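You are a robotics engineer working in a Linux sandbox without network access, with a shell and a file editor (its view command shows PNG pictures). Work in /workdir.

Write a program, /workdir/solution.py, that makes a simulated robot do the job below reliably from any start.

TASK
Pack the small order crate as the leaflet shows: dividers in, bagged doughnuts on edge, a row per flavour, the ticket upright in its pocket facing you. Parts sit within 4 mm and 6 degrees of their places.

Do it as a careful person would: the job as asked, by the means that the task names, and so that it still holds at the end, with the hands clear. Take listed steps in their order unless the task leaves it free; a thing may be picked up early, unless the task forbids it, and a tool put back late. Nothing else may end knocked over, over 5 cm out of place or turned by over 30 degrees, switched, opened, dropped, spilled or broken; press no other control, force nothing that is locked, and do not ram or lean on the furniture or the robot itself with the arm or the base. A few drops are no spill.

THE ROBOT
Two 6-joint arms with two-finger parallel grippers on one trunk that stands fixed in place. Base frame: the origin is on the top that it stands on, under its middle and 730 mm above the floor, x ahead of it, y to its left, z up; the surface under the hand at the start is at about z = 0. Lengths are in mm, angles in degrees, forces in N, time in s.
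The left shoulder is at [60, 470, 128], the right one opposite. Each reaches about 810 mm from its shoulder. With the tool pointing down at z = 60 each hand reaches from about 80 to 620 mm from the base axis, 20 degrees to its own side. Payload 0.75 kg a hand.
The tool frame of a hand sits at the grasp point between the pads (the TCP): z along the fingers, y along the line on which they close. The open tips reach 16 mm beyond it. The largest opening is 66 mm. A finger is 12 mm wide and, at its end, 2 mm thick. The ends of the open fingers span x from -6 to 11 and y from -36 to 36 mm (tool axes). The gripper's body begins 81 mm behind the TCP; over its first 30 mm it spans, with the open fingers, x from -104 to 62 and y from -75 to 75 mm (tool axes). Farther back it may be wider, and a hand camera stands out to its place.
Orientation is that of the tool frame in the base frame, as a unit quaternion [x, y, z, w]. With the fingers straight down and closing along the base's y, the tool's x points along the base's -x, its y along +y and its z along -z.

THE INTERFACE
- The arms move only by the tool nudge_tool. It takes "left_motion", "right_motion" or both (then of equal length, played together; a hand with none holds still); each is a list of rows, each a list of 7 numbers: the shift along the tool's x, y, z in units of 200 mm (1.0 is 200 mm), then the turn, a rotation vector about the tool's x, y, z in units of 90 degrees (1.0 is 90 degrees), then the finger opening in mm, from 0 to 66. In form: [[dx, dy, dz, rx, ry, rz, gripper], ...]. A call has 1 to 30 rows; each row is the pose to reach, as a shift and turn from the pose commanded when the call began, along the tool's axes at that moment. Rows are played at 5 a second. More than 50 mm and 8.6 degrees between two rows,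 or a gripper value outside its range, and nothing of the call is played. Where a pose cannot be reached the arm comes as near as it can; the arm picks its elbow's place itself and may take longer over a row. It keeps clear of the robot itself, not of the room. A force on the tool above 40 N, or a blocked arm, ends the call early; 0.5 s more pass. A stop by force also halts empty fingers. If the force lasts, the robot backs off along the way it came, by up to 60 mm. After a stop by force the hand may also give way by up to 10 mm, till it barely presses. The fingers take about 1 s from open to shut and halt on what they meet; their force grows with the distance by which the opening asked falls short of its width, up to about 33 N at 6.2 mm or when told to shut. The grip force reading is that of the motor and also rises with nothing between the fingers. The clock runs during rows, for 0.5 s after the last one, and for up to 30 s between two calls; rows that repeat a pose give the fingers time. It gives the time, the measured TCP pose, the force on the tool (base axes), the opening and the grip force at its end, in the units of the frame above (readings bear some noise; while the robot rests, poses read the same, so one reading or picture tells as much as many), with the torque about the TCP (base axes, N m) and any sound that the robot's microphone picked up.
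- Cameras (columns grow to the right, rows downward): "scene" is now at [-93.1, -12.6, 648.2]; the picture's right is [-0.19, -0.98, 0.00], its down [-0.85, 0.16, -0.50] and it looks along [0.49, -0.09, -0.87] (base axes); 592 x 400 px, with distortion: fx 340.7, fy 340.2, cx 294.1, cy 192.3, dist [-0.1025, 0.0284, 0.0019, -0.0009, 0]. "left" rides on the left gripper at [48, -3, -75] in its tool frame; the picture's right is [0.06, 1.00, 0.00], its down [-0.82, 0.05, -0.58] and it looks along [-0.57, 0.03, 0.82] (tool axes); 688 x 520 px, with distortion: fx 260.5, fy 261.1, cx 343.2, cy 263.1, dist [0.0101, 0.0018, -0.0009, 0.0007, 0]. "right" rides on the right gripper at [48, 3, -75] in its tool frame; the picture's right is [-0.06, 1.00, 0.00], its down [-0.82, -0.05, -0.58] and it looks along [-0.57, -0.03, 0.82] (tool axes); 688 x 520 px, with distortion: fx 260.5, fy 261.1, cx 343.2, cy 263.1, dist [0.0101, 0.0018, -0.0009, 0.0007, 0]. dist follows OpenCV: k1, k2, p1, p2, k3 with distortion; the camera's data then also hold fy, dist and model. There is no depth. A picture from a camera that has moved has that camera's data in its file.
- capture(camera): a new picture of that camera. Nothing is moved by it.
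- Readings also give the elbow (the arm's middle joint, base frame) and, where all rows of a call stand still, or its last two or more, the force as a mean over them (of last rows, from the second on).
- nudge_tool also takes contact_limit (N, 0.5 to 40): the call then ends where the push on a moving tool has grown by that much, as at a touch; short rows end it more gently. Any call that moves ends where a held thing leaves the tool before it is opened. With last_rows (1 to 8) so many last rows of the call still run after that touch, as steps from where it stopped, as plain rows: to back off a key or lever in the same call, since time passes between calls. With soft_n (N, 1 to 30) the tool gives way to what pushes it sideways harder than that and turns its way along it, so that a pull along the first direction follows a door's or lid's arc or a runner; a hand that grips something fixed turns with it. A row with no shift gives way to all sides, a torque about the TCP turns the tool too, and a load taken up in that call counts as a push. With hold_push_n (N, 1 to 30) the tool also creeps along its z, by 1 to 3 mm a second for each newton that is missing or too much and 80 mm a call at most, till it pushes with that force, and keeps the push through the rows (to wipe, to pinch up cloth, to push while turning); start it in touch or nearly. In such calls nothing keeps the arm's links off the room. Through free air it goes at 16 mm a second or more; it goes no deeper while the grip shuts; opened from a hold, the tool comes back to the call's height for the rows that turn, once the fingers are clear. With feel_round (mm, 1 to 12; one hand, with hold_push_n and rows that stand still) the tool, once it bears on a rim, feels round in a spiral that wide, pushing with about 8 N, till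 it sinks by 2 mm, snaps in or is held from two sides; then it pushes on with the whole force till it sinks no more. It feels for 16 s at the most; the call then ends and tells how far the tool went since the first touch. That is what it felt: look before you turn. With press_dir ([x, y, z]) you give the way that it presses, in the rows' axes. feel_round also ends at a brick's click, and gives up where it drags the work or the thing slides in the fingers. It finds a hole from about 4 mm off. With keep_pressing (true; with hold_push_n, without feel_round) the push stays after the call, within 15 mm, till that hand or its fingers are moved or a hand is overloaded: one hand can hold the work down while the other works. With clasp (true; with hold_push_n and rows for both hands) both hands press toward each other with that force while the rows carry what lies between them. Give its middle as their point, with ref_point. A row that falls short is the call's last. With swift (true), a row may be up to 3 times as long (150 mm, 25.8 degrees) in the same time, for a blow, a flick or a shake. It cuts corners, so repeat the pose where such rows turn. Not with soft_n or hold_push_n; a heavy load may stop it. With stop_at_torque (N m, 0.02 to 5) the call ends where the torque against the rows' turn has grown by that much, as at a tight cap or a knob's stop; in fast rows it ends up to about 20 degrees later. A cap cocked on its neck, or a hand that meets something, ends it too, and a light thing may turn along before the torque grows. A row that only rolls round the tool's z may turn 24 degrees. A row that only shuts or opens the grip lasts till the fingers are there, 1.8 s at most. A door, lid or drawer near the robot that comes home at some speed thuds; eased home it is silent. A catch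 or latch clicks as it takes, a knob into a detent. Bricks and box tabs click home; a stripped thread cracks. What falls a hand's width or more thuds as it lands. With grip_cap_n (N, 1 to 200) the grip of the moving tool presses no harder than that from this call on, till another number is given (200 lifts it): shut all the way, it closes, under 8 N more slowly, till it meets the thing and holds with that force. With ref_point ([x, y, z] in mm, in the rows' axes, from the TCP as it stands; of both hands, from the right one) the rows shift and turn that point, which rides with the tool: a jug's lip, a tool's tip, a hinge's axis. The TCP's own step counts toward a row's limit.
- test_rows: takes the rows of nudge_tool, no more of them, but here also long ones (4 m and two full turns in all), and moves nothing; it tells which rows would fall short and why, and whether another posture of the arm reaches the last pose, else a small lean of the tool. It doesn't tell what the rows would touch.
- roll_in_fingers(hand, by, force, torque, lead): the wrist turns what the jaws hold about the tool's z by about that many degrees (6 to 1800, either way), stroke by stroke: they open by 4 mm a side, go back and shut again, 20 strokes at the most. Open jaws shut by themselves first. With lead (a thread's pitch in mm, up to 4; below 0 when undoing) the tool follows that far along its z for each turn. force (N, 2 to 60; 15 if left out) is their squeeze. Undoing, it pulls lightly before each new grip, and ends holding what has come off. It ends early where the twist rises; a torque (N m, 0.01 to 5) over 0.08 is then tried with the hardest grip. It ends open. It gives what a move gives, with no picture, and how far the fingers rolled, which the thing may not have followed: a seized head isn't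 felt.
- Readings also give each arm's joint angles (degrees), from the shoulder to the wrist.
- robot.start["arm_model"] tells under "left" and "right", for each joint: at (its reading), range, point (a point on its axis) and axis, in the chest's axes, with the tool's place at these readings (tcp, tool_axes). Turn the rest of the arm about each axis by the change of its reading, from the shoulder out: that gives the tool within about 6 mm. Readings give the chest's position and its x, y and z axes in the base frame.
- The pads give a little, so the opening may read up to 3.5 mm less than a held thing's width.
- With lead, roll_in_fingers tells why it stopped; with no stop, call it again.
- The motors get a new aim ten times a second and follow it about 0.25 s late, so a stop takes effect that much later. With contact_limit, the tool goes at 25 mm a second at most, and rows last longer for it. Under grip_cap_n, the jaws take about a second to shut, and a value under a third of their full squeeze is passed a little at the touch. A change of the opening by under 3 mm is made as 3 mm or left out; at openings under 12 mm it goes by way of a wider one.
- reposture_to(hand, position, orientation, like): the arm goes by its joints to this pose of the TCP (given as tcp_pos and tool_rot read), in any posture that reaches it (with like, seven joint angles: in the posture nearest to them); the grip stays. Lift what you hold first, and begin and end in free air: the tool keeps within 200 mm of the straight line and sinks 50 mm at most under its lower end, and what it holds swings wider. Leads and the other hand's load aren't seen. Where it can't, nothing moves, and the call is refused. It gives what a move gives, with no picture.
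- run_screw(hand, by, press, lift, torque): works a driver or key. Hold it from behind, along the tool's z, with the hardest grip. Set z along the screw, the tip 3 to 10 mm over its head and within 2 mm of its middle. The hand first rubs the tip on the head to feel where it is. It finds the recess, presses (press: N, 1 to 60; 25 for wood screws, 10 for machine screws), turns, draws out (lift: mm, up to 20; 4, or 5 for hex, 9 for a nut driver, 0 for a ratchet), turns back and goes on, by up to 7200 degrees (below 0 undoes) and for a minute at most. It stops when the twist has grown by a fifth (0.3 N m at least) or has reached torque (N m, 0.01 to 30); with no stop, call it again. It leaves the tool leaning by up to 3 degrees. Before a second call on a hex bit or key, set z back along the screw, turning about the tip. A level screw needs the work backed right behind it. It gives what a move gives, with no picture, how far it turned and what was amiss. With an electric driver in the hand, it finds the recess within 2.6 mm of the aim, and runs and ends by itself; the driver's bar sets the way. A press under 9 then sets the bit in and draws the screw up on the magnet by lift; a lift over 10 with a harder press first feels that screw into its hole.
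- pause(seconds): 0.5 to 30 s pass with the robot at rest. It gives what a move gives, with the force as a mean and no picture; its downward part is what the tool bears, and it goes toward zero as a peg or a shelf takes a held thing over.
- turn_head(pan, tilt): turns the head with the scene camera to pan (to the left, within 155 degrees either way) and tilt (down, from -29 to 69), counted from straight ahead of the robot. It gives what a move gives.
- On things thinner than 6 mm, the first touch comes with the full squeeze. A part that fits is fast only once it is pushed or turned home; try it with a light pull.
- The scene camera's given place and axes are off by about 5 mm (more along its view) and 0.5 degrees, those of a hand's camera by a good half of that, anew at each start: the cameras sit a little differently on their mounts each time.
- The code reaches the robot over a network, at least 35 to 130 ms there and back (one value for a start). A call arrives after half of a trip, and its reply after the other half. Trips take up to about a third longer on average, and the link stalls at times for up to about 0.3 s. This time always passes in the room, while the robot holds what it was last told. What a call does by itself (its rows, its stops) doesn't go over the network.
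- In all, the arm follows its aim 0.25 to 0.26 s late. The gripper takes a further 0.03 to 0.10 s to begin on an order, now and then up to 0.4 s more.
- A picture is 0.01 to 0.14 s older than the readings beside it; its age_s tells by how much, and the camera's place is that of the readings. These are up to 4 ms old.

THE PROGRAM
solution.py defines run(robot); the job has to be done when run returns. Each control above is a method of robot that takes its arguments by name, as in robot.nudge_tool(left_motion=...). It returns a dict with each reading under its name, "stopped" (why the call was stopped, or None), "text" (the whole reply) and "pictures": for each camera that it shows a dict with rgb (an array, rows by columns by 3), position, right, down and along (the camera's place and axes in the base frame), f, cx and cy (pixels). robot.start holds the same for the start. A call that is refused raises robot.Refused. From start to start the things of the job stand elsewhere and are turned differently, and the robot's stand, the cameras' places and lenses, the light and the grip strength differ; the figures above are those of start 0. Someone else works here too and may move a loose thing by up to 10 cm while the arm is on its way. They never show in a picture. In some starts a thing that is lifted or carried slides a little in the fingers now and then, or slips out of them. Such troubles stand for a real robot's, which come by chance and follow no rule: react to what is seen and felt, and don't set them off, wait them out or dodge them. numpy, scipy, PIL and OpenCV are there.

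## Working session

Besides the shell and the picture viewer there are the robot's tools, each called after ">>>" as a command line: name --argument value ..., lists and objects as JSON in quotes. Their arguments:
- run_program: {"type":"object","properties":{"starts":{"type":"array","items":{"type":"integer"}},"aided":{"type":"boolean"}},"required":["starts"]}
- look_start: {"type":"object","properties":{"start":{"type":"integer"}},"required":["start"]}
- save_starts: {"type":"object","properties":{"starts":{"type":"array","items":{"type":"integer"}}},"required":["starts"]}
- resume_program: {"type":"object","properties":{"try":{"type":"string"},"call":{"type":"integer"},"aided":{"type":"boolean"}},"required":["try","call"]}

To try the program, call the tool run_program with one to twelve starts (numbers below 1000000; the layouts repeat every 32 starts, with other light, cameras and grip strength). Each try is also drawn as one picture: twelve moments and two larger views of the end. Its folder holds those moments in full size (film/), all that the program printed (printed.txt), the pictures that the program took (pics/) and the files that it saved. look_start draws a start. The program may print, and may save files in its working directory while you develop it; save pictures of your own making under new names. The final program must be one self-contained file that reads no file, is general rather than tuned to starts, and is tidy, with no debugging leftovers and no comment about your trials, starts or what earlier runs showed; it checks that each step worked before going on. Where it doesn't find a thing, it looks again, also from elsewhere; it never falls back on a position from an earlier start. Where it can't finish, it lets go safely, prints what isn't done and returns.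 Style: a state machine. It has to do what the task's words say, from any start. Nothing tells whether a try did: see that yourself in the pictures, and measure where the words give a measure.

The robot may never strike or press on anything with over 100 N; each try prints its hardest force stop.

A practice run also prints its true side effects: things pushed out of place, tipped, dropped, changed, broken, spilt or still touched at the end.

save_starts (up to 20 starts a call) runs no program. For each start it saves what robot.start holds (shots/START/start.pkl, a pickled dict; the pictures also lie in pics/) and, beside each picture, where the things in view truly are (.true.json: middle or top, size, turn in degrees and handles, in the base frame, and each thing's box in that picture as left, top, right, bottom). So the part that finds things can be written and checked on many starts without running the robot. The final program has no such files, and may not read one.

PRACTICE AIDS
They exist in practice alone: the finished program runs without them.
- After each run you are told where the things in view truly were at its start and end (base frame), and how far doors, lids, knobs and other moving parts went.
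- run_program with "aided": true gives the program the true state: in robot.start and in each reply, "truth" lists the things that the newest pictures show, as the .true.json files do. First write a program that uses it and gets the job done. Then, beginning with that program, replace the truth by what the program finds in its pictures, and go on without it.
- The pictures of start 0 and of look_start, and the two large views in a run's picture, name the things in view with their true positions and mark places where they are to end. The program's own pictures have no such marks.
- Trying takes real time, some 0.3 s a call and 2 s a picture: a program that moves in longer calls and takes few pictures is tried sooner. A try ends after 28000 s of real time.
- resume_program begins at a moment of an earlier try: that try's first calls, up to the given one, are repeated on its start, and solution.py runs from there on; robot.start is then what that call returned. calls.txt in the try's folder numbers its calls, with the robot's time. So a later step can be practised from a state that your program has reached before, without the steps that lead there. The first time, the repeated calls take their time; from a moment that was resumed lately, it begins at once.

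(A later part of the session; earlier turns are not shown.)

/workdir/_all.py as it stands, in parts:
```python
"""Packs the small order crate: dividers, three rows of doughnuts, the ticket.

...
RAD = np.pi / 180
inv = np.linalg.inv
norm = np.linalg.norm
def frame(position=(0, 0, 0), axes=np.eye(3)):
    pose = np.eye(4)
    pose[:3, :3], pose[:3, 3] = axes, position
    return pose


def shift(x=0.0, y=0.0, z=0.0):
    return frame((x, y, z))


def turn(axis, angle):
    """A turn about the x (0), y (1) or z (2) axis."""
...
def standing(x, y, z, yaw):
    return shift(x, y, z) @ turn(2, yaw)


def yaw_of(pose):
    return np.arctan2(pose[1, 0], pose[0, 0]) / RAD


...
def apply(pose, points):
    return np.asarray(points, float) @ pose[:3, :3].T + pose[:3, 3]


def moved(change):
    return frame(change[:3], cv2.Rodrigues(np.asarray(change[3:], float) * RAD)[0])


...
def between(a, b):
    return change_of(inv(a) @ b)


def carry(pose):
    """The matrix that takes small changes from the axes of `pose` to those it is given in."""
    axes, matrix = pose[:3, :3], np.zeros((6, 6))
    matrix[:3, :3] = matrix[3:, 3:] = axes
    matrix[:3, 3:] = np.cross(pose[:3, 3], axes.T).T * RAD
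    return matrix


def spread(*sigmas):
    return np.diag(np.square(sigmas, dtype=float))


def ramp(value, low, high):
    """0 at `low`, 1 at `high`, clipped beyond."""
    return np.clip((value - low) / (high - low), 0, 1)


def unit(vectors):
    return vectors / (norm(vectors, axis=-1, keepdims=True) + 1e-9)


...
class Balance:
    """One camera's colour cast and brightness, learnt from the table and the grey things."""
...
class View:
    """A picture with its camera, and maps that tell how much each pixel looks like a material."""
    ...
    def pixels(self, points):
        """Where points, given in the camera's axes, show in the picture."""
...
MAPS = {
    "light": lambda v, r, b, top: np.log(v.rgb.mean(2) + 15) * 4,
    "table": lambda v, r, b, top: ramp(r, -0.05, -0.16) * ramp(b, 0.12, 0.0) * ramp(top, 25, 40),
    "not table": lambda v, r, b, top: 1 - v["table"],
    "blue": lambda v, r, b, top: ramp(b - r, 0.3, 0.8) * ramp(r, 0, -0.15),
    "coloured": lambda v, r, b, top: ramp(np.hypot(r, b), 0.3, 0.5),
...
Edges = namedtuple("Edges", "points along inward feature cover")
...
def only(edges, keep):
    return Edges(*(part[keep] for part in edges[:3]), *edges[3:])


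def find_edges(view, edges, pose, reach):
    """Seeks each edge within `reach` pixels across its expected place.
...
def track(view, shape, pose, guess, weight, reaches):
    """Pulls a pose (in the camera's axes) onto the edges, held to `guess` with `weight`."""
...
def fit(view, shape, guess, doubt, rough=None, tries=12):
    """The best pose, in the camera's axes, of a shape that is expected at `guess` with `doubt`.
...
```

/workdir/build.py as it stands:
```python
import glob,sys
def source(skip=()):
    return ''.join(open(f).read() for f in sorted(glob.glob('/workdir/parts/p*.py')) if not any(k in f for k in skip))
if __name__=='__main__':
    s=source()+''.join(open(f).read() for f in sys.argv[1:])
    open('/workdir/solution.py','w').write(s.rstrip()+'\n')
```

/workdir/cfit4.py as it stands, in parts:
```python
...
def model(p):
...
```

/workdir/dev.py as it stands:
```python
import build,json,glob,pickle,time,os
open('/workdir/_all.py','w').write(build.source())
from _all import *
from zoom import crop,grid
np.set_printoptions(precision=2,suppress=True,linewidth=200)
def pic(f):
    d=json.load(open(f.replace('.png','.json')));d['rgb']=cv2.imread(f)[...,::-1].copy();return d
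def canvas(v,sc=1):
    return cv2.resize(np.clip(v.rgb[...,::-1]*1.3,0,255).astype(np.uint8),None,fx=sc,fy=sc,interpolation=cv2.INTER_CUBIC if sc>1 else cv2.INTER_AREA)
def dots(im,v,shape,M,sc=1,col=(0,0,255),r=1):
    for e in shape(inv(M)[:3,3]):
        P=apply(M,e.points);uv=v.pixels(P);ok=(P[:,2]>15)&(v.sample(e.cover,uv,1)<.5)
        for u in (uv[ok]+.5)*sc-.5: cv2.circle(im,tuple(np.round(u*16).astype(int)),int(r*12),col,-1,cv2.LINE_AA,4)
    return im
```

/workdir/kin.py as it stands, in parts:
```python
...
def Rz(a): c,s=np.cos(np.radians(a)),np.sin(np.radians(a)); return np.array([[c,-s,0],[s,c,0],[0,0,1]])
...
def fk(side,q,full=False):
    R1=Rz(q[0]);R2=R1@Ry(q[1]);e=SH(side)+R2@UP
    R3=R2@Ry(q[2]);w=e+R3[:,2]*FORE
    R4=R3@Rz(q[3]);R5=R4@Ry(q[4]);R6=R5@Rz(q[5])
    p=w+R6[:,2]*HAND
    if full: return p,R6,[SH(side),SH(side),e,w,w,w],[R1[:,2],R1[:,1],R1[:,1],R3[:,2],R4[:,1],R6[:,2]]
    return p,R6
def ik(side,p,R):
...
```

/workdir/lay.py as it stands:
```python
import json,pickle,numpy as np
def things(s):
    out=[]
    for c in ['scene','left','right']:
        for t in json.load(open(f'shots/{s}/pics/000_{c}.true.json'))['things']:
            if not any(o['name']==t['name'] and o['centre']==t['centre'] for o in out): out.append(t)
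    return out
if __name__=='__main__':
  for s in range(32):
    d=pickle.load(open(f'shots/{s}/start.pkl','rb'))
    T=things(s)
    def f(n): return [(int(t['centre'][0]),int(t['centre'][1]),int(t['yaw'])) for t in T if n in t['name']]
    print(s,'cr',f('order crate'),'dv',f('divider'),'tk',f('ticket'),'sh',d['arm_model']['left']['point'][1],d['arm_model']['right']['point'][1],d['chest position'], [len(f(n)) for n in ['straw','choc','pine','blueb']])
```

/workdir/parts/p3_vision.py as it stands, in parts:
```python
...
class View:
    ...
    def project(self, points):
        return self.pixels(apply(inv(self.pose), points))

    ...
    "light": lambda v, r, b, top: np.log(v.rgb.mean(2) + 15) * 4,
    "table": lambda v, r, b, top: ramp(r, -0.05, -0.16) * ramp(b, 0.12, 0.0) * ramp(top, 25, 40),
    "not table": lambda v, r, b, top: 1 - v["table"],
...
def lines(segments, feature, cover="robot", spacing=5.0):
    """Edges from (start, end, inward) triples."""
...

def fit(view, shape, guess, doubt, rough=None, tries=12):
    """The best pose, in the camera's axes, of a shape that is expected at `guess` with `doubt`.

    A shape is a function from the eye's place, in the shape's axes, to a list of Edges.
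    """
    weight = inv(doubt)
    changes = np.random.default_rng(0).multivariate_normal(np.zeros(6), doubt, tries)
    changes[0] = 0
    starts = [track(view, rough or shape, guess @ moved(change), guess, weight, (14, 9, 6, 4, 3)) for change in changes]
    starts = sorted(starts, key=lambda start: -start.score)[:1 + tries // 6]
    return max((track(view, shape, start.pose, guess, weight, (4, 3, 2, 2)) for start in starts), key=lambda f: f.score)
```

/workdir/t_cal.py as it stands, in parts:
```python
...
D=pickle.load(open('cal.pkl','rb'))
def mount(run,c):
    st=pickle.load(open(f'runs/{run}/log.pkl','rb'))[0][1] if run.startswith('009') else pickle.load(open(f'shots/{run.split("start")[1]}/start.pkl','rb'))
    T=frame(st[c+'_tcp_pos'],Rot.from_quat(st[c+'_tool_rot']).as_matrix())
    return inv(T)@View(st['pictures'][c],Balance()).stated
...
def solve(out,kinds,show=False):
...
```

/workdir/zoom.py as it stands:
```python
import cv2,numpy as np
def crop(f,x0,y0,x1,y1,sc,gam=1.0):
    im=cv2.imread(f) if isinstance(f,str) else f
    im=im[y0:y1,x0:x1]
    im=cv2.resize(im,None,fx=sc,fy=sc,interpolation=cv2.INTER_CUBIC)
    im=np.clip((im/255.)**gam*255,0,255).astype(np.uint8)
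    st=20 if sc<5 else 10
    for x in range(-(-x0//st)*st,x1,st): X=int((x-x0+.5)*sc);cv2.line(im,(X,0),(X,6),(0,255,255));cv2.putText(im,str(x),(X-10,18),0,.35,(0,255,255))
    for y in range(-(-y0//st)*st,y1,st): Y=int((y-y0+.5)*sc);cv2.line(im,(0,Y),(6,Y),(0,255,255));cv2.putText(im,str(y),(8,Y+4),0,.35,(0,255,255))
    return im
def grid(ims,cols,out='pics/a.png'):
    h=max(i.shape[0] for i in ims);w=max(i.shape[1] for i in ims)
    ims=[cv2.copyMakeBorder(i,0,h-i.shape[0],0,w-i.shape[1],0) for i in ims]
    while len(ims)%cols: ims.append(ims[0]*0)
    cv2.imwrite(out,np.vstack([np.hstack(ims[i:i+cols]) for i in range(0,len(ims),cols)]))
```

```bash
cd /workdir
python - <<'E'
from dev import *
L=pickle.load(open('runs/009_start12/log.pkl','rb'))
fs=sorted(glob.glob('runs/009_start12/pics/*_right.png'))[1:]
caps=[e for e in L if e[0]=='cap' and e[1]=='right']
print([(f[-13:-10],e[3]['right_grip_width']) for f,e in zip(fs,caps)])
grid([crop(fs[1],0,180,688,520,2,.55),crop(fs[10],0,180,688,520,2,.55)],1)
E
```

```text
[('143', 3.5), ('145', 65.8), ('148', 65.8), ('152', 65.8), ('154', 20.0), ('156', 65.8), ('159', 65.8), ('162', 65.8), ('165', 65.8), ('167', 65.8), ('170', 40.8), ('172', 65.8), ('174', 65.8), ('176', 65.8), ('179', 52.8), ('181', 65.8), ('184', 65.8), ('187', 65.8), ('191', 65.8), ('194', 65.8), ('196', 29.8), ('198', 65.8), ('201', 65.8), ('203', 65.8), ('205', 11.8), ('208', 11.8), ('211', 11.8), ('213', 66.0)]
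```

View /workdir/pics/a.png

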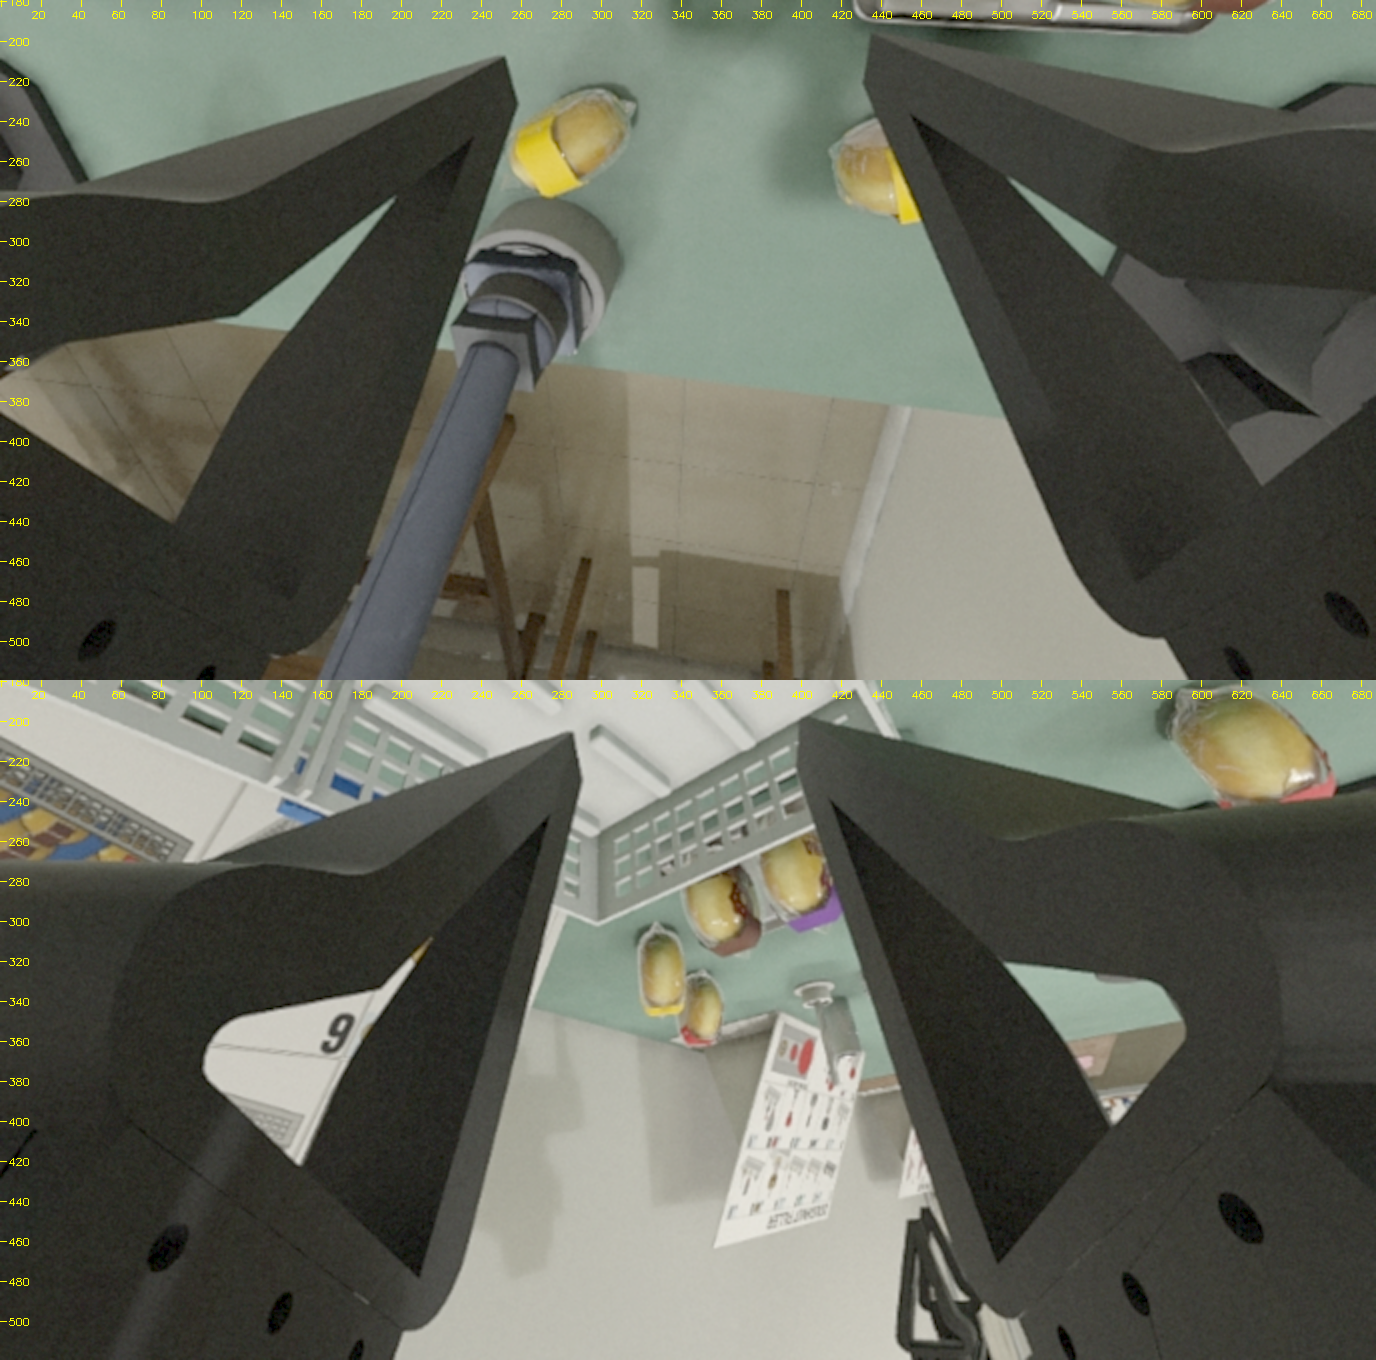

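```bash
cd /workdir && cat > t_fing.py <<'E'
from dev import *
from t_cal import mount
from scipy.optimize import least_squares
MT={c:mount('009_start12',c) for c in('left','right')};print(*MT.values(),sep='\n')
v=View(pic('runs/009_start12/pics/145_right.png'),Balance());M=inv(MT['right'])
def ptres(P,g,uv): return v.pixels(apply(M,P*[1,-1,1]-[0,g/2,0]))-uv
def lineres(P,g,a,b):
    a,b=np.array(a,float),np.array(b,float);d=unit(b-a);u=ptres(P,g,a);return [u[0]*d[1]-u[1]*d[0]]
def tri(uv,a,b=None):
    return least_squares(lambda P:np.r_[ptres(P,65.8,uv),ptres(P,40.8,a) if b is None else lineres(P,40.8,a,b)],[0,5,-20]).x
tipn=tri((251.5,207.5),(285.5,205));tipf=tri((257.5,231),(290,228.5));inn=tri((186,445),(290,228.5),(235,450));out=tri((70,261),(285.5,205),(102,270))
h1=tri((117,337),(190,333));h0=tri((160,305),(190,333),(215,308));b0=tri((40,411),(110,388),(149,422));b1=tri((70,431),(110,388),(149,422))
SEG=np.array([[tipn+(tipf-tipn)*.2,tipn+(tipf-tipn)*.8],[tipf+(inn-tipf)*.05,inn],[tipn+(out-tipn)*.05,out]])
print(tipn,tipf,inn,out,h0,h1,b0,b1)
INW=np.array([Y,Y,-Y])
def shape(SEG,g,n=(4,20,16)):
    P=[];D=[];S=[]
    for s in(1,-1):
        for (a,b),w,k in zip(SEG,INW,n):
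            for t in (np.arange(k)+.5)/k: P.append((a+t*(b-a)+[0,g/2,0])*[1,s,1]);D.append(unit(b-a)*[1,s,1]);S.append(-w*s)
    return Edges(np.array(P),np.array(D),np.array(S),'rough','none')
MAPS['none']=lambda v,r,b,top:0*top
MAPS['rough']=lambda v,r,b,top:ramp(top,25,110)*2
G=[]
for run in('009_start8','009_start12'):
    L=pickle.load(open(f'runs/{run}/log.pkl','rb'))
    for c in('left','right'):
        B=Balance();fs=sorted(glob.glob(f'runs/{run}/pics/*_{c}.png'))[1:];caps=[e for e in L if e[0]=='cap' and e[1]==c]
        G.append((c,[(View(pic(f),B),e[3][c+'_grip_width']) for i,(f,e) in enumerate(zip(fs,caps)) if e[3][c+'_grip_width']<60 or i%4==1]))
for s in range(32):
    d=pickle.load(open(f'shots/{s}/start.pkl','rb'))
    for c in('left','right'): G.append((c,[(View(d['pictures'][c],Balance()),d[c+'_grip_width'])]))
C0=spread(3,3,3,.3,.3,.3)
Ms=[]
for c,vs in G:
    v,g=vs[1] if len(vs)>1 else vs[0];Ms.append(fit(v,lambda e:[shape(SEG,g)],inv(MT[c]),C0,tries=12).pose)
for it in range(6):
    n=SEG.size;H=np.eye(n+6*len(G))*1e-2;gr=np.zeros(len(H));res=[]
    for i,((c,vs),M) in enumerate(zip(G,Ms)):
        sl=slice(n+6*i,n+6*i+6);A=carry(M);W=A.T@inv(C0)@A;H[sl,sl]+=W;gr[sl]-=W@between(inv(MT[c]),M)
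        for v,g in vs:
            e=shape(SEG,g);at=v.pixels(apply(M,e.points));ok=(abs(at-v.size/2)<v.size/2-4).all(1)
            off,st,J=find_edges(v,only(e,ok),M,3 if it<2 else 2)
            Js=np.array([((shape(SEG+d.reshape(SEG.shape),g).points-e.points)[ok]*J[:,:3]).sum(1) for d in np.eye(n)]).T
            w=st/(1+(off/.7)**2)**2/.25;F=np.zeros((len(off),len(H)));F[:,:n]=Js;F[:,sl]=J;H+=F.T@(F*w[:,None]);gr+=F.T@(w*off);res+=list(off[st>.5])
    x=np.linalg.solve(H,gr);SEG=SEG+x[:n].reshape(SEG.shape);Ms=[M@moved(x[n+6*i:][:6]) for i,M in enumerate(Ms)]
    print(np.percentile(np.abs(res),[50,90]),end='')
print(SEG.reshape(-1,6));E=np.array([between(MT[c],inv(M)) for (c,_),M in zip(G,Ms)]);print(E[:4],E[4::2].mean(0),E[5::2].mean(0),E[4:].std(0),sep='\n')
E
python t_fing.py
```

```text
[[  0.06  -0.82  -0.57  47.01]
 [  1.     0.05   0.03  -3.94]
 [ -0.    -0.57   0.82 -75.57]
 [  0.     0.     0.     1.  ]]
[[ -0.06  -0.82  -0.57  48.13]
 [  1.    -0.05  -0.04   3.75]
 [  0.    -0.58   0.82 -73.54]
 [  0.     0.     0.     1.  ]]
[12.11 -0.86 15.7 ] [ 3.08 -1.06 14.67] [-22.5    6.09 -46.8 ] [ 23.31  15.82 -33.41] [ 12.86   2.85 -35.06] [ 14.86   3.66 -44.55] [ 13.87   6.29 -55.92] [  8.76   5.3  -56.33]
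[0.5 2. ][0.46 1.  ][0.32 0.5 ][0.26 0.5 ][0.22 0.5 ][0.21 0.5 ][[  5.36   0.16  17.     5.43   0.17  17.03]
 [-17.59   4.57 -28.23 -25.83   6.91 -50.42]
 [  2.65 -10.49  44.88  23.23  33.38 -56.18]]
[[ 0.89 -2.29  2.97  0.4   0.09  0.27]
 [ 1.29  0.91  0.52 -0.07  0.02  0.3 ]
 [ 3.48  0.23  2.54  0.12  0.4   0.1 ]
 [-1.24  2.14  2.55 -0.24  0.19  0.17]]
[ 0.76 -1.17  0.75  0.01  0.19  0.05]
[-0.27  1.19 -0.97 -0.02  0.01  0.03]
[1.81 2.17 3.42 0.18 0.19 0.2 ]
```

```bash
cd /workdir && python - <<'E'
s=open('t_fing.py').read()
s=s.replace("MAPS['rough']=lambda v,r,b,top:ramp(top,25,110)*2","MAPS['rough']=lambda v,r,b,top:top/60")
s=s.replace("gr=np.zeros(len(H));res=[]","gr=np.zeros(len(H));res=[]\n    for k in(0,3,8,11,14,17): H[k,k]=1e6\n    for k in(1,4): H[k,k]+=30")
s=s.replace("print(*MT.values(),sep='\\n')","")
s+='''
ims=[]
for i,j in((3,1),(3,4),(0,0),(0,2)):
    v,g=G[i][1][j];ims.append(dots(canvas(v),v,lambda e:[shape(SEG,g)],Ms[i],1,r=1.5)[170:])
grid(ims,2)
for i in range(4):
    R=np.array([between(MT[G[i][0]],inv(fit(v,lambda e:[shape(SEG,g)],inv(MT[G[i][0]]),C0,tries=12).pose)) for v,g in G[i][1]]);print(R.mean(0),R.std(0))
'''
open('t_fing.py','w').write(s)
E
python t_fing.py
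```

```text
[12.11 -0.86 15.7 ] [ 3.08 -1.06 14.67] [-22.5    6.09 -46.8 ] [ 23.31  15.82 -33.41] [ 12.86   2.85 -35.06] [ 14.86   3.66 -44.55] [ 13.87   6.29 -55.92] [  8.76   5.3  -56.33]
[0.5  1.73][0.29 1.  ][0.15 0.5 ][0.12 0.5 ][0.12 0.5 ][0.11 0.5 ][[ 10.31  -0.1   16.55   4.89  -0.04  16.87]
 [ -3.01   0.42  11.6  -24.44   6.44 -46.8 ]
 [  9.44   3.2   13.24  18.61  24.07 -33.41]]
[[ 0.82 -2.6   3.16  0.36  0.13  0.23]
 [ 1.29  0.71  0.71 -0.01  0.02  0.31]
 [ 3.47  0.01  2.85  0.18  0.43  0.11]
 [-1.18  1.83  2.91 -0.24  0.15  0.16]]
[ 0.72 -1.17  0.91 -0.01  0.19  0.03]
[-0.15  0.96 -0.83 -0.01 -0.04  0.02]
[1.77 2.29 3.45 0.18 0.2  0.18]
[ 0.94 -2.7   2.12  0.04  0.02  0.09] [0.04 0.27 1.19 0.02 0.01 0.06]
[1.24 0.81 0.34 0.   0.02 0.17] [0.05 0.07 0.42 0.01 0.02 0.04]
[4.03 0.09 1.95 0.03 0.05 0.04] [0.04 0.23 0.93 0.01 0.02 0.02]
[-1.03  2.25  2.26 -0.03  0.03  0.09] [0.04 0.2  0.79 0.02 0.01 0.02]
```

View /workdir/pics/a.png

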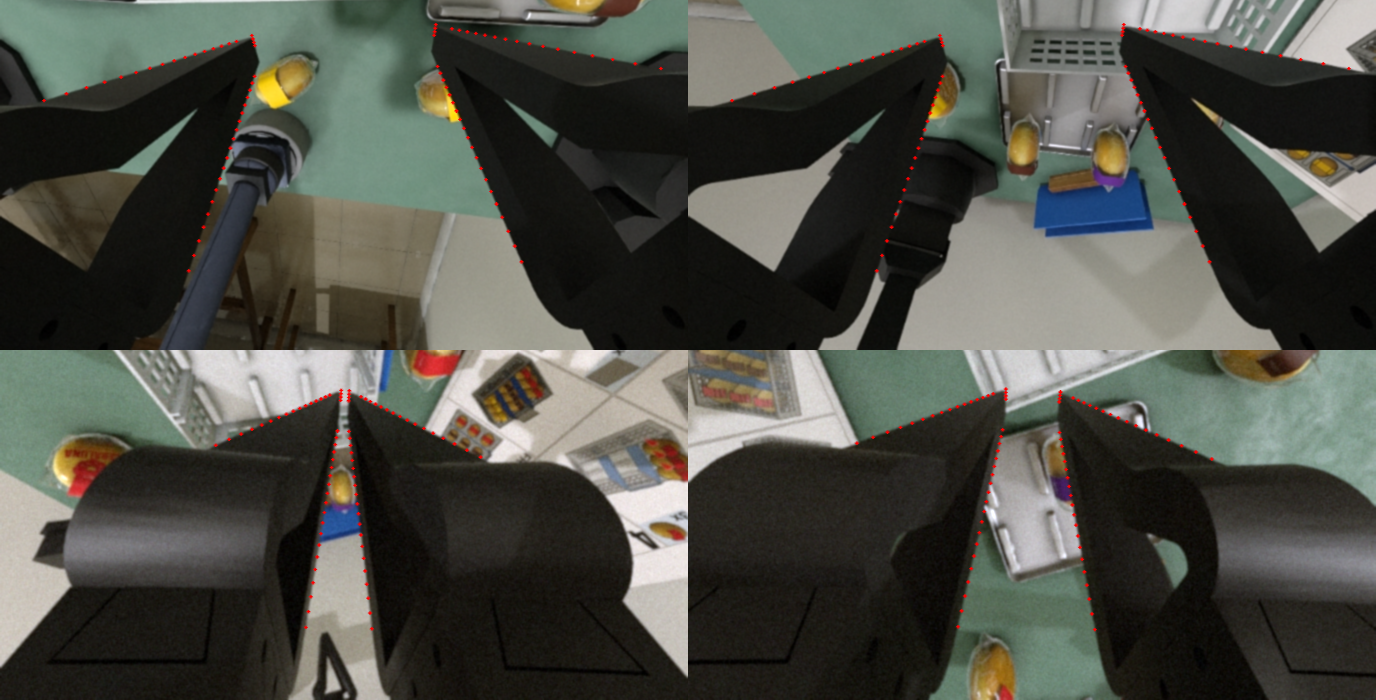

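```bash
cd /workdir
cat > t_fr.py <<'E'
from dev import *
import kin
from scipy.spatial.transform import Rotation as Rot
for run in('005_start2','006_start14','009_start8','009_start12'):
  L=pickle.load(open(f'runs/{run}/log.pkl','rb'))
  for c in('left','right'):
    R=[];prev=None
    for e in L:
        if e[0]=='go' and e[1]==c:
            r=e[5];qm=kin.ik(c,r[c+'_tcp_pos'],Rot.from_quat(r[c+'_tool_rot']).as_matrix());qc=kin.ik(c,e[2],e[3])
            if qm is None or qc is None: continue
            if prev is not None and abs(qm-qc).max()<5:
                p,Rm,O,A=kin.fk(c,qm,True);rad=kin.Rz(qm[0])[:,0]
                R.append(np.r_[qc-prev,qm-qc,(O[2]-O[0])@rad,(O[3]-O[2])@rad,(p-O[3])@rad])
            prev=qc
    if len(R)<15: continue
    R=np.array(R);print(run,c)
    for j in range(6):
        s='   j%d'%j
        for sg in(1,-1):
            m=R[:,j]*sg>4
            if m.sum()<4: continue
            y=R[m,6+j];s+='  %+d: n%2d %5.2f+-%.2f'%(sg,m.sum(),y.mean(),y.std())
            if j==1:
                x=(R[m,12]*1.5+R[m,13]+R[m,14]*.4)/500;k=np.polyfit(x,y,1);s+=' (%.2f+%.2f x +-%.2f)'%(k[1],k[0],(y-np.polyval(k,x)).std())
        print(s)
E
python t_fr.py
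```

```text
Traceback (most recent call last):
  File "/workdir/t_fr.py", line 10, in <module>
    r=e[5];qm=kin.ik(c,r[c+'_tcp_pos'],Rot.from_quat(r[c+'_tool_rot']).as_matrix());qc=kin.ik(c,e[2],e[3])
                                                                                       ~~~~~~^^^^^^^^^^^^^
  File "/workdir/kin.py", line 20, in ik
    w=np.array(p)-R[:,2]*HAND-SH(side)
                  ~^^^^^
IndexError: too many indices for array: array is 1-dimensional, but 2 were indexed
```

```bash
cd /workdir && sed -i "s/('005_start2','006_start14','009_start8','009_start12')/('006_start14','007_start2','009_start8','009_start12')/" t_fr.py && python t_fr.py
```

```text
006_start14 right
   j0  +1: n14 -0.14+-0.20  -1: n16  0.29+-0.19
   j1  +1: n18 -0.29+-0.25 (-0.71+0.42 x +-0.24)  -1: n15  1.82+-0.44 (0.45+1.86 x +-0.18)
   j2  +1: n16  0.23+-0.23  -1: n18  1.49+-0.43
   j3  +1: n13 -0.27+-0.10  -1: n13  0.27+-0.10
   j4  +1: n12 -0.51+-0.24  -1: n13  0.09+-0.24
   j5  +1: n19 -0.30+-0.25  -1: n14  0.46+-0.18
007_start2 right
   j0
   j1  +1: n 4 -0.02+-0.21 (-6.36+5.82 x +-0.13)  -1: n 4  2.26+-0.29 (1.02+1.40 x +-0.11)
   j2  +1: n 4 -0.09+-0.14  -1: n 5  0.84+-0.31
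   j3
   j4  +1: n 5 -0.24+-0.14  -1: n 5  0.18+-0.16
   j5
009_start8 left
   j0  +1: n13 -0.17+-0.24  -1: n11  0.16+-0.13
   j1  +1: n 9  0.17+-0.27 (-2.03+1.89 x +-0.19)  -1: n11  2.16+-0.36 (0.64+1.63 x +-0.17)
   j2  +1: n 9 -0.11+-0.32  -1: n12  0.99+-0.32
   j3  +1: n16 -0.20+-0.16  -1: n16  0.23+-0.15
   j4  +1: n19 -0.19+-0.38  -1: n16  0.47+-0.35
   j5  +1: n20 -0.23+-0.27  -1: n22  0.23+-0.24
009_start8 right
   j0  +1: n 9 -0.13+-0.17  -1: n10  0.25+-0.17
   j1  +1: n11  0.25+-0.19 (-0.49+0.71 x +-0.16)  -1: n12  1.83+-0.34 (0.87+1.33 x +-0.17)
   j2  +1: n13  0.03+-0.25  -1: n11  0.45+-0.19
   j3  +1: n17 -0.24+-0.18  -1: n16  0.16+-0.23
   j4  +1: n19 -0.11+-0.26  -1: n17  0.38+-0.27
   j5  +1: n16 -0.14+-0.26  -1: n19  0.30+-0.28
009_start12 left
   j0  +1: n14 -0.17+-0.12  -1: n12  0.19+-0.09
   j1  +1: n10  0.34+-0.27 (-0.70+0.95 x +-0.24)  -1: n13  2.14+-0.30 (0.95+1.30 x +-0.15)
   j2  +1: n13 -0.14+-0.27  -1: n 9  0.59+-0.43
   j3  +1: n17 -0.15+-0.20  -1: n17  0.29+-0.17
   j4  +1: n18 -0.12+-0.25  -1: n22  0.33+-0.30
   j5  +1: n23 -0.25+-0.18  -1: n21  0.29+-0.15
009_start12 right
   j0  +1: n 9 -0.19+-0.05  -1: n13  0.25+-0.18
   j1  +1: n12  0.20+-0.46 (-1.36+1.51 x +-0.39)  -1: n13  2.13+-0.38 (0.56+1.91 x +-0.20)
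   j2  +1: n16 -0.20+-0.34  -1: n12  0.67+-0.74
   j3  +1: n17 -0.33+-0.19  -1: n17  0.11+-0.13
   j4  +1: n18 -0.14+-0.35  -1: n18  0.47+-0.33
   j5  +1: n20 -0.34+-0.14  -1: n19  0.27+-0.20
```

```bash
cd /workdir
cat > parts/p2_kinematics.py <<'E'
# ---------------------------------------------------------------------------- the arms' geometry

SIDES = ("left", "right")
SHOULDERS = {"left": np.array([60.0, 470, 128]), "right": np.array([60.0, -470, 128])}
UPPER_ARM, FOREARM, HAND = np.array([59.55, 0, 300]), 300.0, 199.7
JOINT_LOW = np.array([-170, -99, 20, -170, 12, -170])
JOINT_HIGH = np.array([170, 66, 172, 170, 122, 170])
DOWN = turn(1, 180)


def links(side, joints):
    """The frames of the shoulder, the elbow, the wrist and the tool."""
    shoulder = frame(SHOULDERS[side]) @ turn(2, joints[0]) @ turn(1, joints[1])
    elbow = shoulder @ frame(UPPER_ARM) @ turn(1, joints[2])
    wrist = elbow @ shift(z=FOREARM) @ turn(2, joints[3]) @ turn(1, joints[4])
    return shoulder, elbow, wrist, wrist @ turn(2, joints[5]) @ shift(z=HAND)


def tool_at(side, joints):
    return links(side, joints)[-1]


def joints_at(side, tool):
    """The elbow-up posture for a pose of the tool; the arm is stretched where that is too far."""
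    wrist = tool[:3, 3] - HAND * tool[:3, 2] - SHOULDERS[side]
    upper, kink = norm(UPPER_ARM), np.arctan2(UPPER_ARM[0], UPPER_ARM[2])
    bend = np.arccos(np.clip((wrist @ wrist - upper ** 2 - FOREARM ** 2) / (2 * upper * FOREARM), -1, 1))
    lean = np.arctan2(norm(wrist[:2]), wrist[2]) - np.arctan2(FOREARM * np.sin(bend), upper + FOREARM * np.cos(bend))
    waist, shoulder, elbow = np.array([np.arctan2(wrist[1], wrist[0]), lean - kink, bend + kink]) / RAD
    rest = (turn(2, waist) @ turn(1, shoulder + elbow)).T @ tool
    hand = np.arctan2(rest[1, 2], rest[0, 2]), np.arccos(np.clip(rest[2, 2], -1, 1)), np.arctan2(rest[2, 1], -rest[2, 0])
    return np.r_[waist, shoulder, elbow, np.array(hand) / RAD]


def within_limits(joints):
    return bool(((joints > JOINT_LOW) & (joints < JOINT_HIGH)).all())


def reading_of(reply, side):
    return frame(reply[f"{side}_tcp_pos"], Rotation.from_quat(reply[f"{side}_tool_rot"]).as_matrix())


class Calibration:
    """A Kalman filter over what the readings leave out, and over the crate's place.

    For each arm it holds the error of its foot, of its joints' zeros and of its camera's mount.
    """
    ARM = [1.5, 1.5, 1.5, 0.35, 0.35, 0.1, 1.2, 0.5, 0.7, 3.0, 1.0, 2.5, 2.0, 2.3, 3.3, 0.2, 0.2, 0.2]
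    FOOT, ZEROS, MOUNT = slice(0, 6), slice(6, 12), slice(12, 18)
    CRATE = slice(36, 39)
    UNMODELLED = spread(0.6, 0.6, 0.6, 0.13, 0.13, 0.13)

    def __init__(self, mounts):
        self.mounts = mounts
        self.state = np.zeros(39)
        self.doubt = spread(*self.ARM, *self.ARM, 1, 1, 1)

    def part(self, side, which):
        return self.state[18 * SIDES.index(side):][which]

    def tool(self, side, joints):
        return moved(self.part(side, self.FOOT)) @ tool_at(side, joints + self.part(side, self.ZEROS))

    def joints(self, side, tool):
        return joints_at(side, inv(moved(self.part(side, self.FOOT))) @ tool) - self.part(side, self.ZEROS)

    def mount(self, side):
        return self.mounts[side] @ moved(self.part(side, self.MOUNT))

    def camera(self, side, joints):
        return self.tool(side, joints) @ self.mount(side)

    def crate(self):
        x, y, yaw = self.state[self.CRATE]
        return standing(x, y, 0, yaw)

    def set_crate(self, pose, sigma, sigma_yaw):
        self.state[self.CRATE] = *pose[:2, 3], yaw_of(pose)
        self.doubt[self.CRATE, :] = self.doubt[:, self.CRATE] = 0
        self.loosen_crate(sigma, sigma_yaw)

    def loosen_crate(self, sigma, sigma_yaw):
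        self.doubt[self.CRATE, self.CRATE] += spread(sigma, sigma, sigma_yaw)

    def expect(self, model):
        """The pose that `model` gives for the present state, its slopes and its doubt."""
        pose, slopes = model(), np.zeros((6, len(self.state)))
        for k in range(len(self.state)):
            self.state[k] += 0.01
            slopes[:, k] = between(pose, model()) / 0.01
            self.state[k] -= 0.01
        return pose, slopes, slopes @ self.doubt @ slopes.T

    def learn(self, model, seen, doubt):
        for _ in range(2):
            before = self.state.copy() if _ == 0 else before
            pose, slopes, own = self.expect(model)
            gain = self.doubt @ slopes.T @ inv(own + doubt)
            self.state = before + gain @ (between(pose, seen) + slopes @ (self.state - before))
        self.doubt = self.doubt - gain @ slopes @ self.doubt


E
python - <<'E'
s=open('/workdir/parts/p2_kinematics.py').read()
s=s.replace("""        for _ in range(2):
            before = self.state.copy() if _ == 0 else before
""","""        before = self.state.copy()
        for _ in range(2):
""")
open('/workdir/parts/p2_kinematics.py','w').write(s)
s=open('/workdir/parts/p3_vision.py').read()
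s=s.replace('''    "table": lambda''','''    "bright": lambda v, r, b, top: top / 60,
    "nothing": lambda v, r, b, top: 0 * top,
    "table": lambda''')
open('/workdir/parts/p3_vision.py','w').write(s)
s=open('/workdir/parts/p4_shapes.py').read()
s+='''# The tip, the inner and the outer edge of a finger as its camera sees them; y counts from the pad.
FINGER = np.array([[(10.3, -0.1, 16.55), (4.9, -0.05, 16.85), -Y],
                   [(-3.0, 0.42, 11.6), (-24.44, 6.44, -46.8), -Y],
                   [(9.44, 3.2, 13.24), (18.61, 24.07, -33.41), Y]])


def finger_shape(opening):
    finger = FINGER + np.array([1, 1, 0])[:, None] * Y * opening / 2
    edges = lines(np.r_[finger, finger * [1, -1, 1]], "bright", "nothing", 2.0)
    return lambda eye: [edges]


'''
open('/workdir/parts/p4_shapes.py','w').write(s)
E
cat > t_ekf.py <<'E'
from dev import *
from t_cal import mount
D=pickle.load(open('cal.pkl','rb'));OUT={}
for run in('009_start8','009_start12'):
    L=pickle.load(open(f'runs/{run}/log.pkl','rb'));cal=Calibration({c:mount(run,c) for c in SIDES});cal.set_crate(D[run,'left'][0],.5,.3)
    for c in SIDES:
        caps=[e for e in L if e[0]=='cap' and e[1]==c];B=Balance();V=[]
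        for i,((f,S,F),e) in enumerate(zip(D[run,c][1],caps)):
            v=View(pic(f),B);q=joints_at(c,v.stated@inv(cal.mounts[c]))
            if i<3:
                m=lambda:inv(cal.mount(c));g,_,d=cal.expect(m);F=fit(v,finger_shape(e[3][c+'_grip_width']),g,d+spread(*[.2]*3,*[.02]*3));cal.learn(m,F.pose,F.doubt)
            m=lambda:inv(cal.camera(c,q))@cal.crate();g,_,d=cal.expect(m);A=carry(inv(g));N=A@cal.UNMODELLED@A.T
            F=fit(v,crate_shape,g,2*(d+N),crate_outline,40 if i<3 else 10)
            tcp=inv(cal.mount(c));err=between(inv(g)@tcp,inv(F.pose)@tcp)
            if i<8 or norm(err[:3])>2.5: print(run,c,i,'%.2f'%F.share,err)
            cal.learn(m,F.pose,F.doubt+N);V.append((f,cal.crate()@inv(F.pose)))
        OUT[run,c]=V
pickle.dump(OUT,open('campose.pkl','wb'))
E
python t_ekf.py
```

```text
009_start8 left 0 0.44 [ 4.38  0.82  2.27 -0.95  1.33  4.41]
009_start8 left 1 0.31 [-2.21 -2.36 -1.92  1.12  0.59 -0.79]
009_start8 left 2 0.16 [-0.32  0.57  0.07 -0.1  -0.01 -0.09]
009_start8 left 3 0.20 [ 0.08  0.31 -0.35 -0.05 -0.07 -0.06]
009_start8 left 4 0.15 [ 0.04 -0.45 -0.36 -0.01  0.01  0.01]
009_start8 left 5 0.33 [ 1.35 -0.63  0.4   0.13  0.36 -0.16]
009_start8 left 6 0.30 [-0.72  0.17 -0.12 -0.01 -0.09 -0.01]
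009_start8 left 7 0.33 [-0.56 -0.03 -0.12  0.03 -0.06 -0.02]
009_start8 right 0 0.78 [ 2.34 -1.14  2.79 -1.5   0.8   2.8 ]
009_start8 right 1 0.80 [-0.5   0.67 -0.11  0.08 -0.22 -0.17]
009_start8 right 2 0.77 [-0.06 -0.09 -0.31  0.03 -0.1  -0.1 ]
009_start8 right 3 0.73 [-0.61  0.02  0.18 -0.09 -0.03 -0.03]
009_start8 right 4 0.70 [ 0.88  1.01 -0.88  0.12 -0.15 -0.07]
009_start8 right 5 0.75 [-0.86  0.42  0.53 -0.21  0.04 -0.02]
009_start8 right 6 0.74 [-0.17  0.77  0.13 -0.1  -0.08 -0.03]
009_start8 right 7 0.75 [-0.19  0.65  0.11 -0.07 -0.07 -0.03]
009_start12 left 0 0.65 [-0.31 -1.4  -6.33  0.47 -2.55  2.22]
009_start12 left 1 0.69 [ 0.13  0.49  0.73 -0.03 -0.19 -0.01]
009_start12 left 2 0.82 [ 0.37 -0.16  0.06  0.04  0.04  0.04]
009_start12 left 3 0.73 [ 0.31 -0.34  0.25 -0.04  0.11  0.06]
009_start12 left 4 0.78 [-0.49  0.43 -0.16 -0.13 -0.04 -0.01]
009_start12 left 5 0.75 [ 0.07 -0.04  0.02 -0.03 -0.01 -0.01]
009_start12 left 6 0.77 [ 0.45 -0.87 -0.4   0.06 -0.05 -0.01]
009_start12 left 7 0.78 [ 0.37 -0.48 -0.3   0.02 -0.01 -0.02]
009_start12 right 0 0.75 [-10.27   0.58   2.69   0.61  -3.09   0.53]
009_start12 right 1 0.75 [ 2.41  0.3   0.68  0.46 -0.12  0.13]
009_start12 right 2 0.72 [ 0.11  4.81 -2.84 -0.81  0.77  0.38]
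009_start12 right 3 0.70 [ 0.16  0.21 -0.17  0.03 -0.17 -0.13]
009_start12 right 4 0.75 [-0.78  0.93  0.32 -0.1  -0.25  0.17]
009_start12 right 5 0.76 [ 0.02  0.43  0.15 -0.07  0.02  0.03]
009_start12 right 6 0.70 [-0.48  0.86 -0.05 -0.19 -0.21  0.08]
009_start12 right 7 0.71 [-0.26  0.74 -0.02 -0.15 -0.14  0.09]
```

```bash
cd /workdir && cat > t_glob.py <<'E'
from dev import *
from t_cal import mount
D=pickle.load(open('cal.pkl','rb'))
for key in [('009_start8','left'),('009_start12','right'),('008_start25','left')]:
    run,c=key;cal=Calibration({c:mount(run,c) for c in SIDES});B=Balance();out=[]
    cal.set_crate(D[key][0]@standing(4,-4,0,1),5,1.2)
    for f,S,F0 in D[key][1]:
        v=View(pic(f),B);q=joints_at(c,v.stated@inv(cal.mounts[c]))
        m=lambda:inv(cal.camera(c,q))@cal.crate();g,_,d=cal.expect(m)
        R=[fit(v,crate_shape,g,k*d,crate_outline,n) for n,k in((30,2),(30,1),(120,1.3))]
        out.append('/'.join('%d'%(100*r.share) for r in R)+'(%d)'%(100*F0['share']))
    print(key,*out)
E
python t_glob.py
```

```text
('009_start8', 'left') 43/43/57(57) 35/66/67(67) 32/55/56(58) 52/51/52(57) 54/55/65(69) 69/53/68(69) 70/53/70(70) 71/53/71(71) 49/50/70(70) 66/51/66(51) 44/46/62(66) 74/73/74(75) 62/61/61(64) 53/53/53(40) 33/67/68(67) 44/48/63(63) 47/60/64(65) 49/62/63(63) 68/67/68(71) 59/57/59(59) 64/64/64(64) 43/70/71(70) 56/56/56(58) 61/59/60(67) 61/58/60(63) 49/56/58(48) 58/55/56(61) 70/49/70(67)
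('009_start12', 'right') 75/75/75(74) 54/74/74(74) 72/71/72(72) 69/70/70(70) 76/71/76(76) 76/75/76(75) 69/69/70(69) 72/69/71(69) 71/69/71(69) 47/78/78(78) 56/57/57(65) 58/65/67(74) 73/68/68(73) 74/69/71(73) 74/75/75(74) 56/59/61(55) 56/62/70(57) 56/59/61(54) 56/76/79(83) 73/73/73(73) 72/72/72(74) 69/68/69(70) 55/55/75(70) 73/71/72(72) 69/69/69(69) 69/69/69(69) 69/69/69(69) 70/68/70(71)
('008_start25', 'left') 58/40/40(30) 45/37/65(35) 58/49/57(57) 65/64/65(64) 44/37/41(39) 61/60/61(62) 37/33/60(60) 37/31/40(53) 48/48/48(30) 35/38/42(62) 56/39/55(57) 43/42/64(64) 46/43/69(71) 34/33/41(57) 30/64/64(44) 58/57/58(58)
```

```bash
cd /workdir && cat > t_glob.py <<'E'
from dev import *
from t_cal import mount
import _all
D=pickle.load(open('cal.pkl','rb'))
def fit2(view,shape,guess,doubt,rough,tries,reach=(14,9,6,4,3),rounds=3,hop=.15,fine=(4,3,2,2),k=3):
    weight=inv(doubt);rng=np.random.default_rng(0);best=track(view,shape,guess,guess,weight,fine)
    for r in range(rounds):
        centre,size=(guess,1) if r==0 else (best.pose,hop)
        S=[track(view,rough,centre@moved(c),guess,weight,reach if r==0 else reach[1:]) for c in rng.multivariate_normal(np.zeros(6),doubt*size,tries)]
        S.sort(key=lambda s:-s.score)
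        best=max([best]+[track(view,shape,s.pose,guess,weight,fine) for s in S[:tries//k]],key=lambda f:f.score)
    return best
MAPS['far']=lambda v,r,b,top:cv2.GaussianBlur(v['light'],(0,0),1)
VAR={'base60':lambda v,g,d:fit(v,crate_shape,g,d*1.3,crate_outline,60),
 'hop20x3':lambda v,g,d:fit2(v,crate_shape,g,d*1.3,crate_outline,20),
 'hop20x3 r24':lambda v,g,d:fit2(v,crate_shape,g,d*1.3,crate_outline,20,(24,14,8,5,3)),
 'hop20x3 r30':lambda v,g,d:fit2(v,crate_shape,g,d*1.3,crate_outline,20,(36,24,14,8,5,3)),
 'hop20x3 r24 h.5':lambda v,g,d:fit2(v,crate_shape,g,d*1.3,crate_outline,20,(24,14,8,5,3),hop=.5),
 'hop12x5 r24 f6':lambda v,g,d:fit2(v,crate_shape,g,d*1.3,crate_outline,12,(24,14,8,5,3),5,.3,(7,5,3,2,2)),
}
S=[];T=np.zeros(len(VAR))
for key in [('009_start8','left'),('009_start12','right'),('008_start25','left')]:
    run,c=key;cal=Calibration({c:mount(run,c) for c in SIDES});B=Balance();out=[]
    cal.set_crate(D[key][0]@standing(4,-4,0,1),5,1.2)
    for f,_,F0 in D[key][1]:
        v=View(pic(f),B);q=joints_at(c,v.stated@inv(cal.mounts[c]))
        m=lambda:inv(cal.camera(c,q))@cal.crate();g,_,d=cal.expect(m);R=[]
        for i,fn in enumerate(VAR.values()): t=time.time();R.append(fn(v,g,d));T[i]+=time.time()-t
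        b=max(R,key=lambda r:r.score);S.append([norm(between(b.pose,r.pose)[:3])>2 for r in R])
S=np.array(S)
for i,k in enumerate(VAR): print(k,S[:28,i].sum(),S[28:56,i].sum(),S[56:,i].sum(),'%.2fs'%(T[i]/len(S)))
E
python t_glob.py
```

```text
base60 7 4 6 0.45s
hop20x3 4 2 5 0.43s
hop20x3 r24 2 2 3 0.45s
hop20x3 r30 6 2 6 0.55s
hop20x3 r24 h.5 1 1 4 0.45s
hop12x5 r24 f6 0 0 2 0.49s
```

```bash
cd /workdir && python - <<'E'
s=open('parts/p3_vision.py').read()
i=s.index('def fit(view')
s=s[:i]+'''def fit(view, shape, guess, doubt, rough=None, rounds=2):
    """The best pose, in the camera's axes, of a shape that is expected at `guess` with `doubt`.

    A shape is a function from the eye's place, in the shape's axes, to a list of Edges.
    Rounds of random starts are drawn in turn from the doubt and from near the best pose so far.
    """
    weight, random = inv(doubt), np.random.default_rng(0)
    slopes = np.concatenate([find_edges(view, edges, guess, 2)[2] for edges in shape(inv(guess)[:3, 3])])
    blur = np.sqrt(((slopes @ doubt) * slopes).sum() / max(len(slopes), 1))
    reaches = [reach for reach in (24, 14, 8, 5, 3) if reach <= max(2 * blur, 5)]
    fine = (7, 5, 3, 2, 2) if blur > 3 else (3, 2, 2)
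    best = track(view, shape, guess, guess, weight, (*reaches[:-2], *fine))
    for k in range(rounds):
        centre, scale = (best.pose, 0.3) if k % 3 else (guess, 1)
        starts = [track(view, rough or shape, centre @ moved(change), guess, weight, reaches)
                  for change in random.multivariate_normal(np.zeros(6), doubt * scale, 10)]
        starts = sorted(starts, key=lambda start: -start.score)[:3]
        best = max([best] + [track(view, shape, start.pose, guess, weight, fine) for start in starts], key=lambda f: f.score)
    return best


'''
open('parts/p3_vision.py','w').write(s)
s=open('t_ekf.py').read().replace("40 if i<3 else 10","9 if i<3 else 2").replace("i<8 or","i<3 or")
open('t_ekf.py','w').write(s)
E
python t_ekf.py; cat > t_dn0.py <<'E'
from dev import *
from lay import things
CP=pickle.load(open('campose.pkl','rb'));C=[]
for (run,c),V in CP.items():
    B=Balance();TT=[t for t in things(int(run.split('start')[1])) if 'doughnut' in t['name']]
    for f,T in V:
        v=View(pic(f),B);v.pose=T
        for t in TT:
            W=standing(*t['centre'],t['yaw']);M=inv(T)@W;uv=v.pixels(M[:3,3])
            if M[2,3]>50 and norm(M[:3,3])<330 and 40<uv[0]<648 and 40<uv[1]<200: C.append((f,t['name'].split()[1],T,W,inv(M)[:3,3],uv))
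pickle.dump(C,open('dn.pkl','wb'));print(len(C))
C.sort(key=lambda c:norm(c[4]));ims=[]
for f,n,T,W,e,uv in C[:21]:
    v=View(pic(f),Balance());v.pose=T;d=unit(e);u=unit(np.cross(Z,d));w=np.cross(d,u)
    g=np.linspace(-55,55,220);P=g[None,:,None]*u-g[:,None,None]*w
    px=v.project(apply(W,P)).astype(np.float32);im=cv2.remap(canvas(v),px,None,cv2.INTER_CUBIC)
    cv2.putText(im,'az%d el%d d%d'%(np.arctan2(e[1],e[0])/RAD,np.arcsin(d[2])/RAD,norm(e)),(2,12),0,.4,(255,255,0));ims.append(im)
grid(ims,7)
E
python t_dn0.py
```

```text
009_start8 left 0 0.43 [ 1.07  2.42  1.6  -1.22  0.42  3.63]
009_start8 left 1 0.36 [ 0.01  1.37 -0.13  0.4   0.01 -0.2 ]
009_start8 left 2 0.24 [ 1.19  0.01  0.83  0.17  0.1  -0.19]
009_start8 left 3 0.33 [ 0.38 -2.67 -0.89  0.11 -0.01  0.11]
009_start8 left 15 0.38 [-1.65  2.01 -0.53 -0.29 -0.13 -0.1 ]
009_start8 right 0 0.78 [ 2.29 -0.78  2.84 -1.57  0.82  2.65]
009_start8 right 1 0.79 [-0.56  0.71 -0.21 -0.01 -0.26 -0.1 ]
009_start8 right 2 0.77 [-0.22 -0.14 -0.38  0.02 -0.12 -0.08]
009_start12 left 0 0.64 [-0.25 -1.36 -6.3   0.48 -2.56  2.22]
009_start12 left 1 0.69 [ 0.11  0.45  0.7  -0.03 -0.19 -0.02]
009_start12 left 2 0.82 [ 0.38 -0.16  0.05  0.04  0.04  0.04]
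009_start12 right 0 0.75 [-10.25   0.57   2.67   0.61  -3.09   0.53]
009_start12 right 1 0.80 [ 2.01  0.15  0.51  0.42 -0.09  0.17]
009_start12 right 2 0.72 [ 0.07  5.14 -2.94 -0.84  0.83  0.38]
51
```

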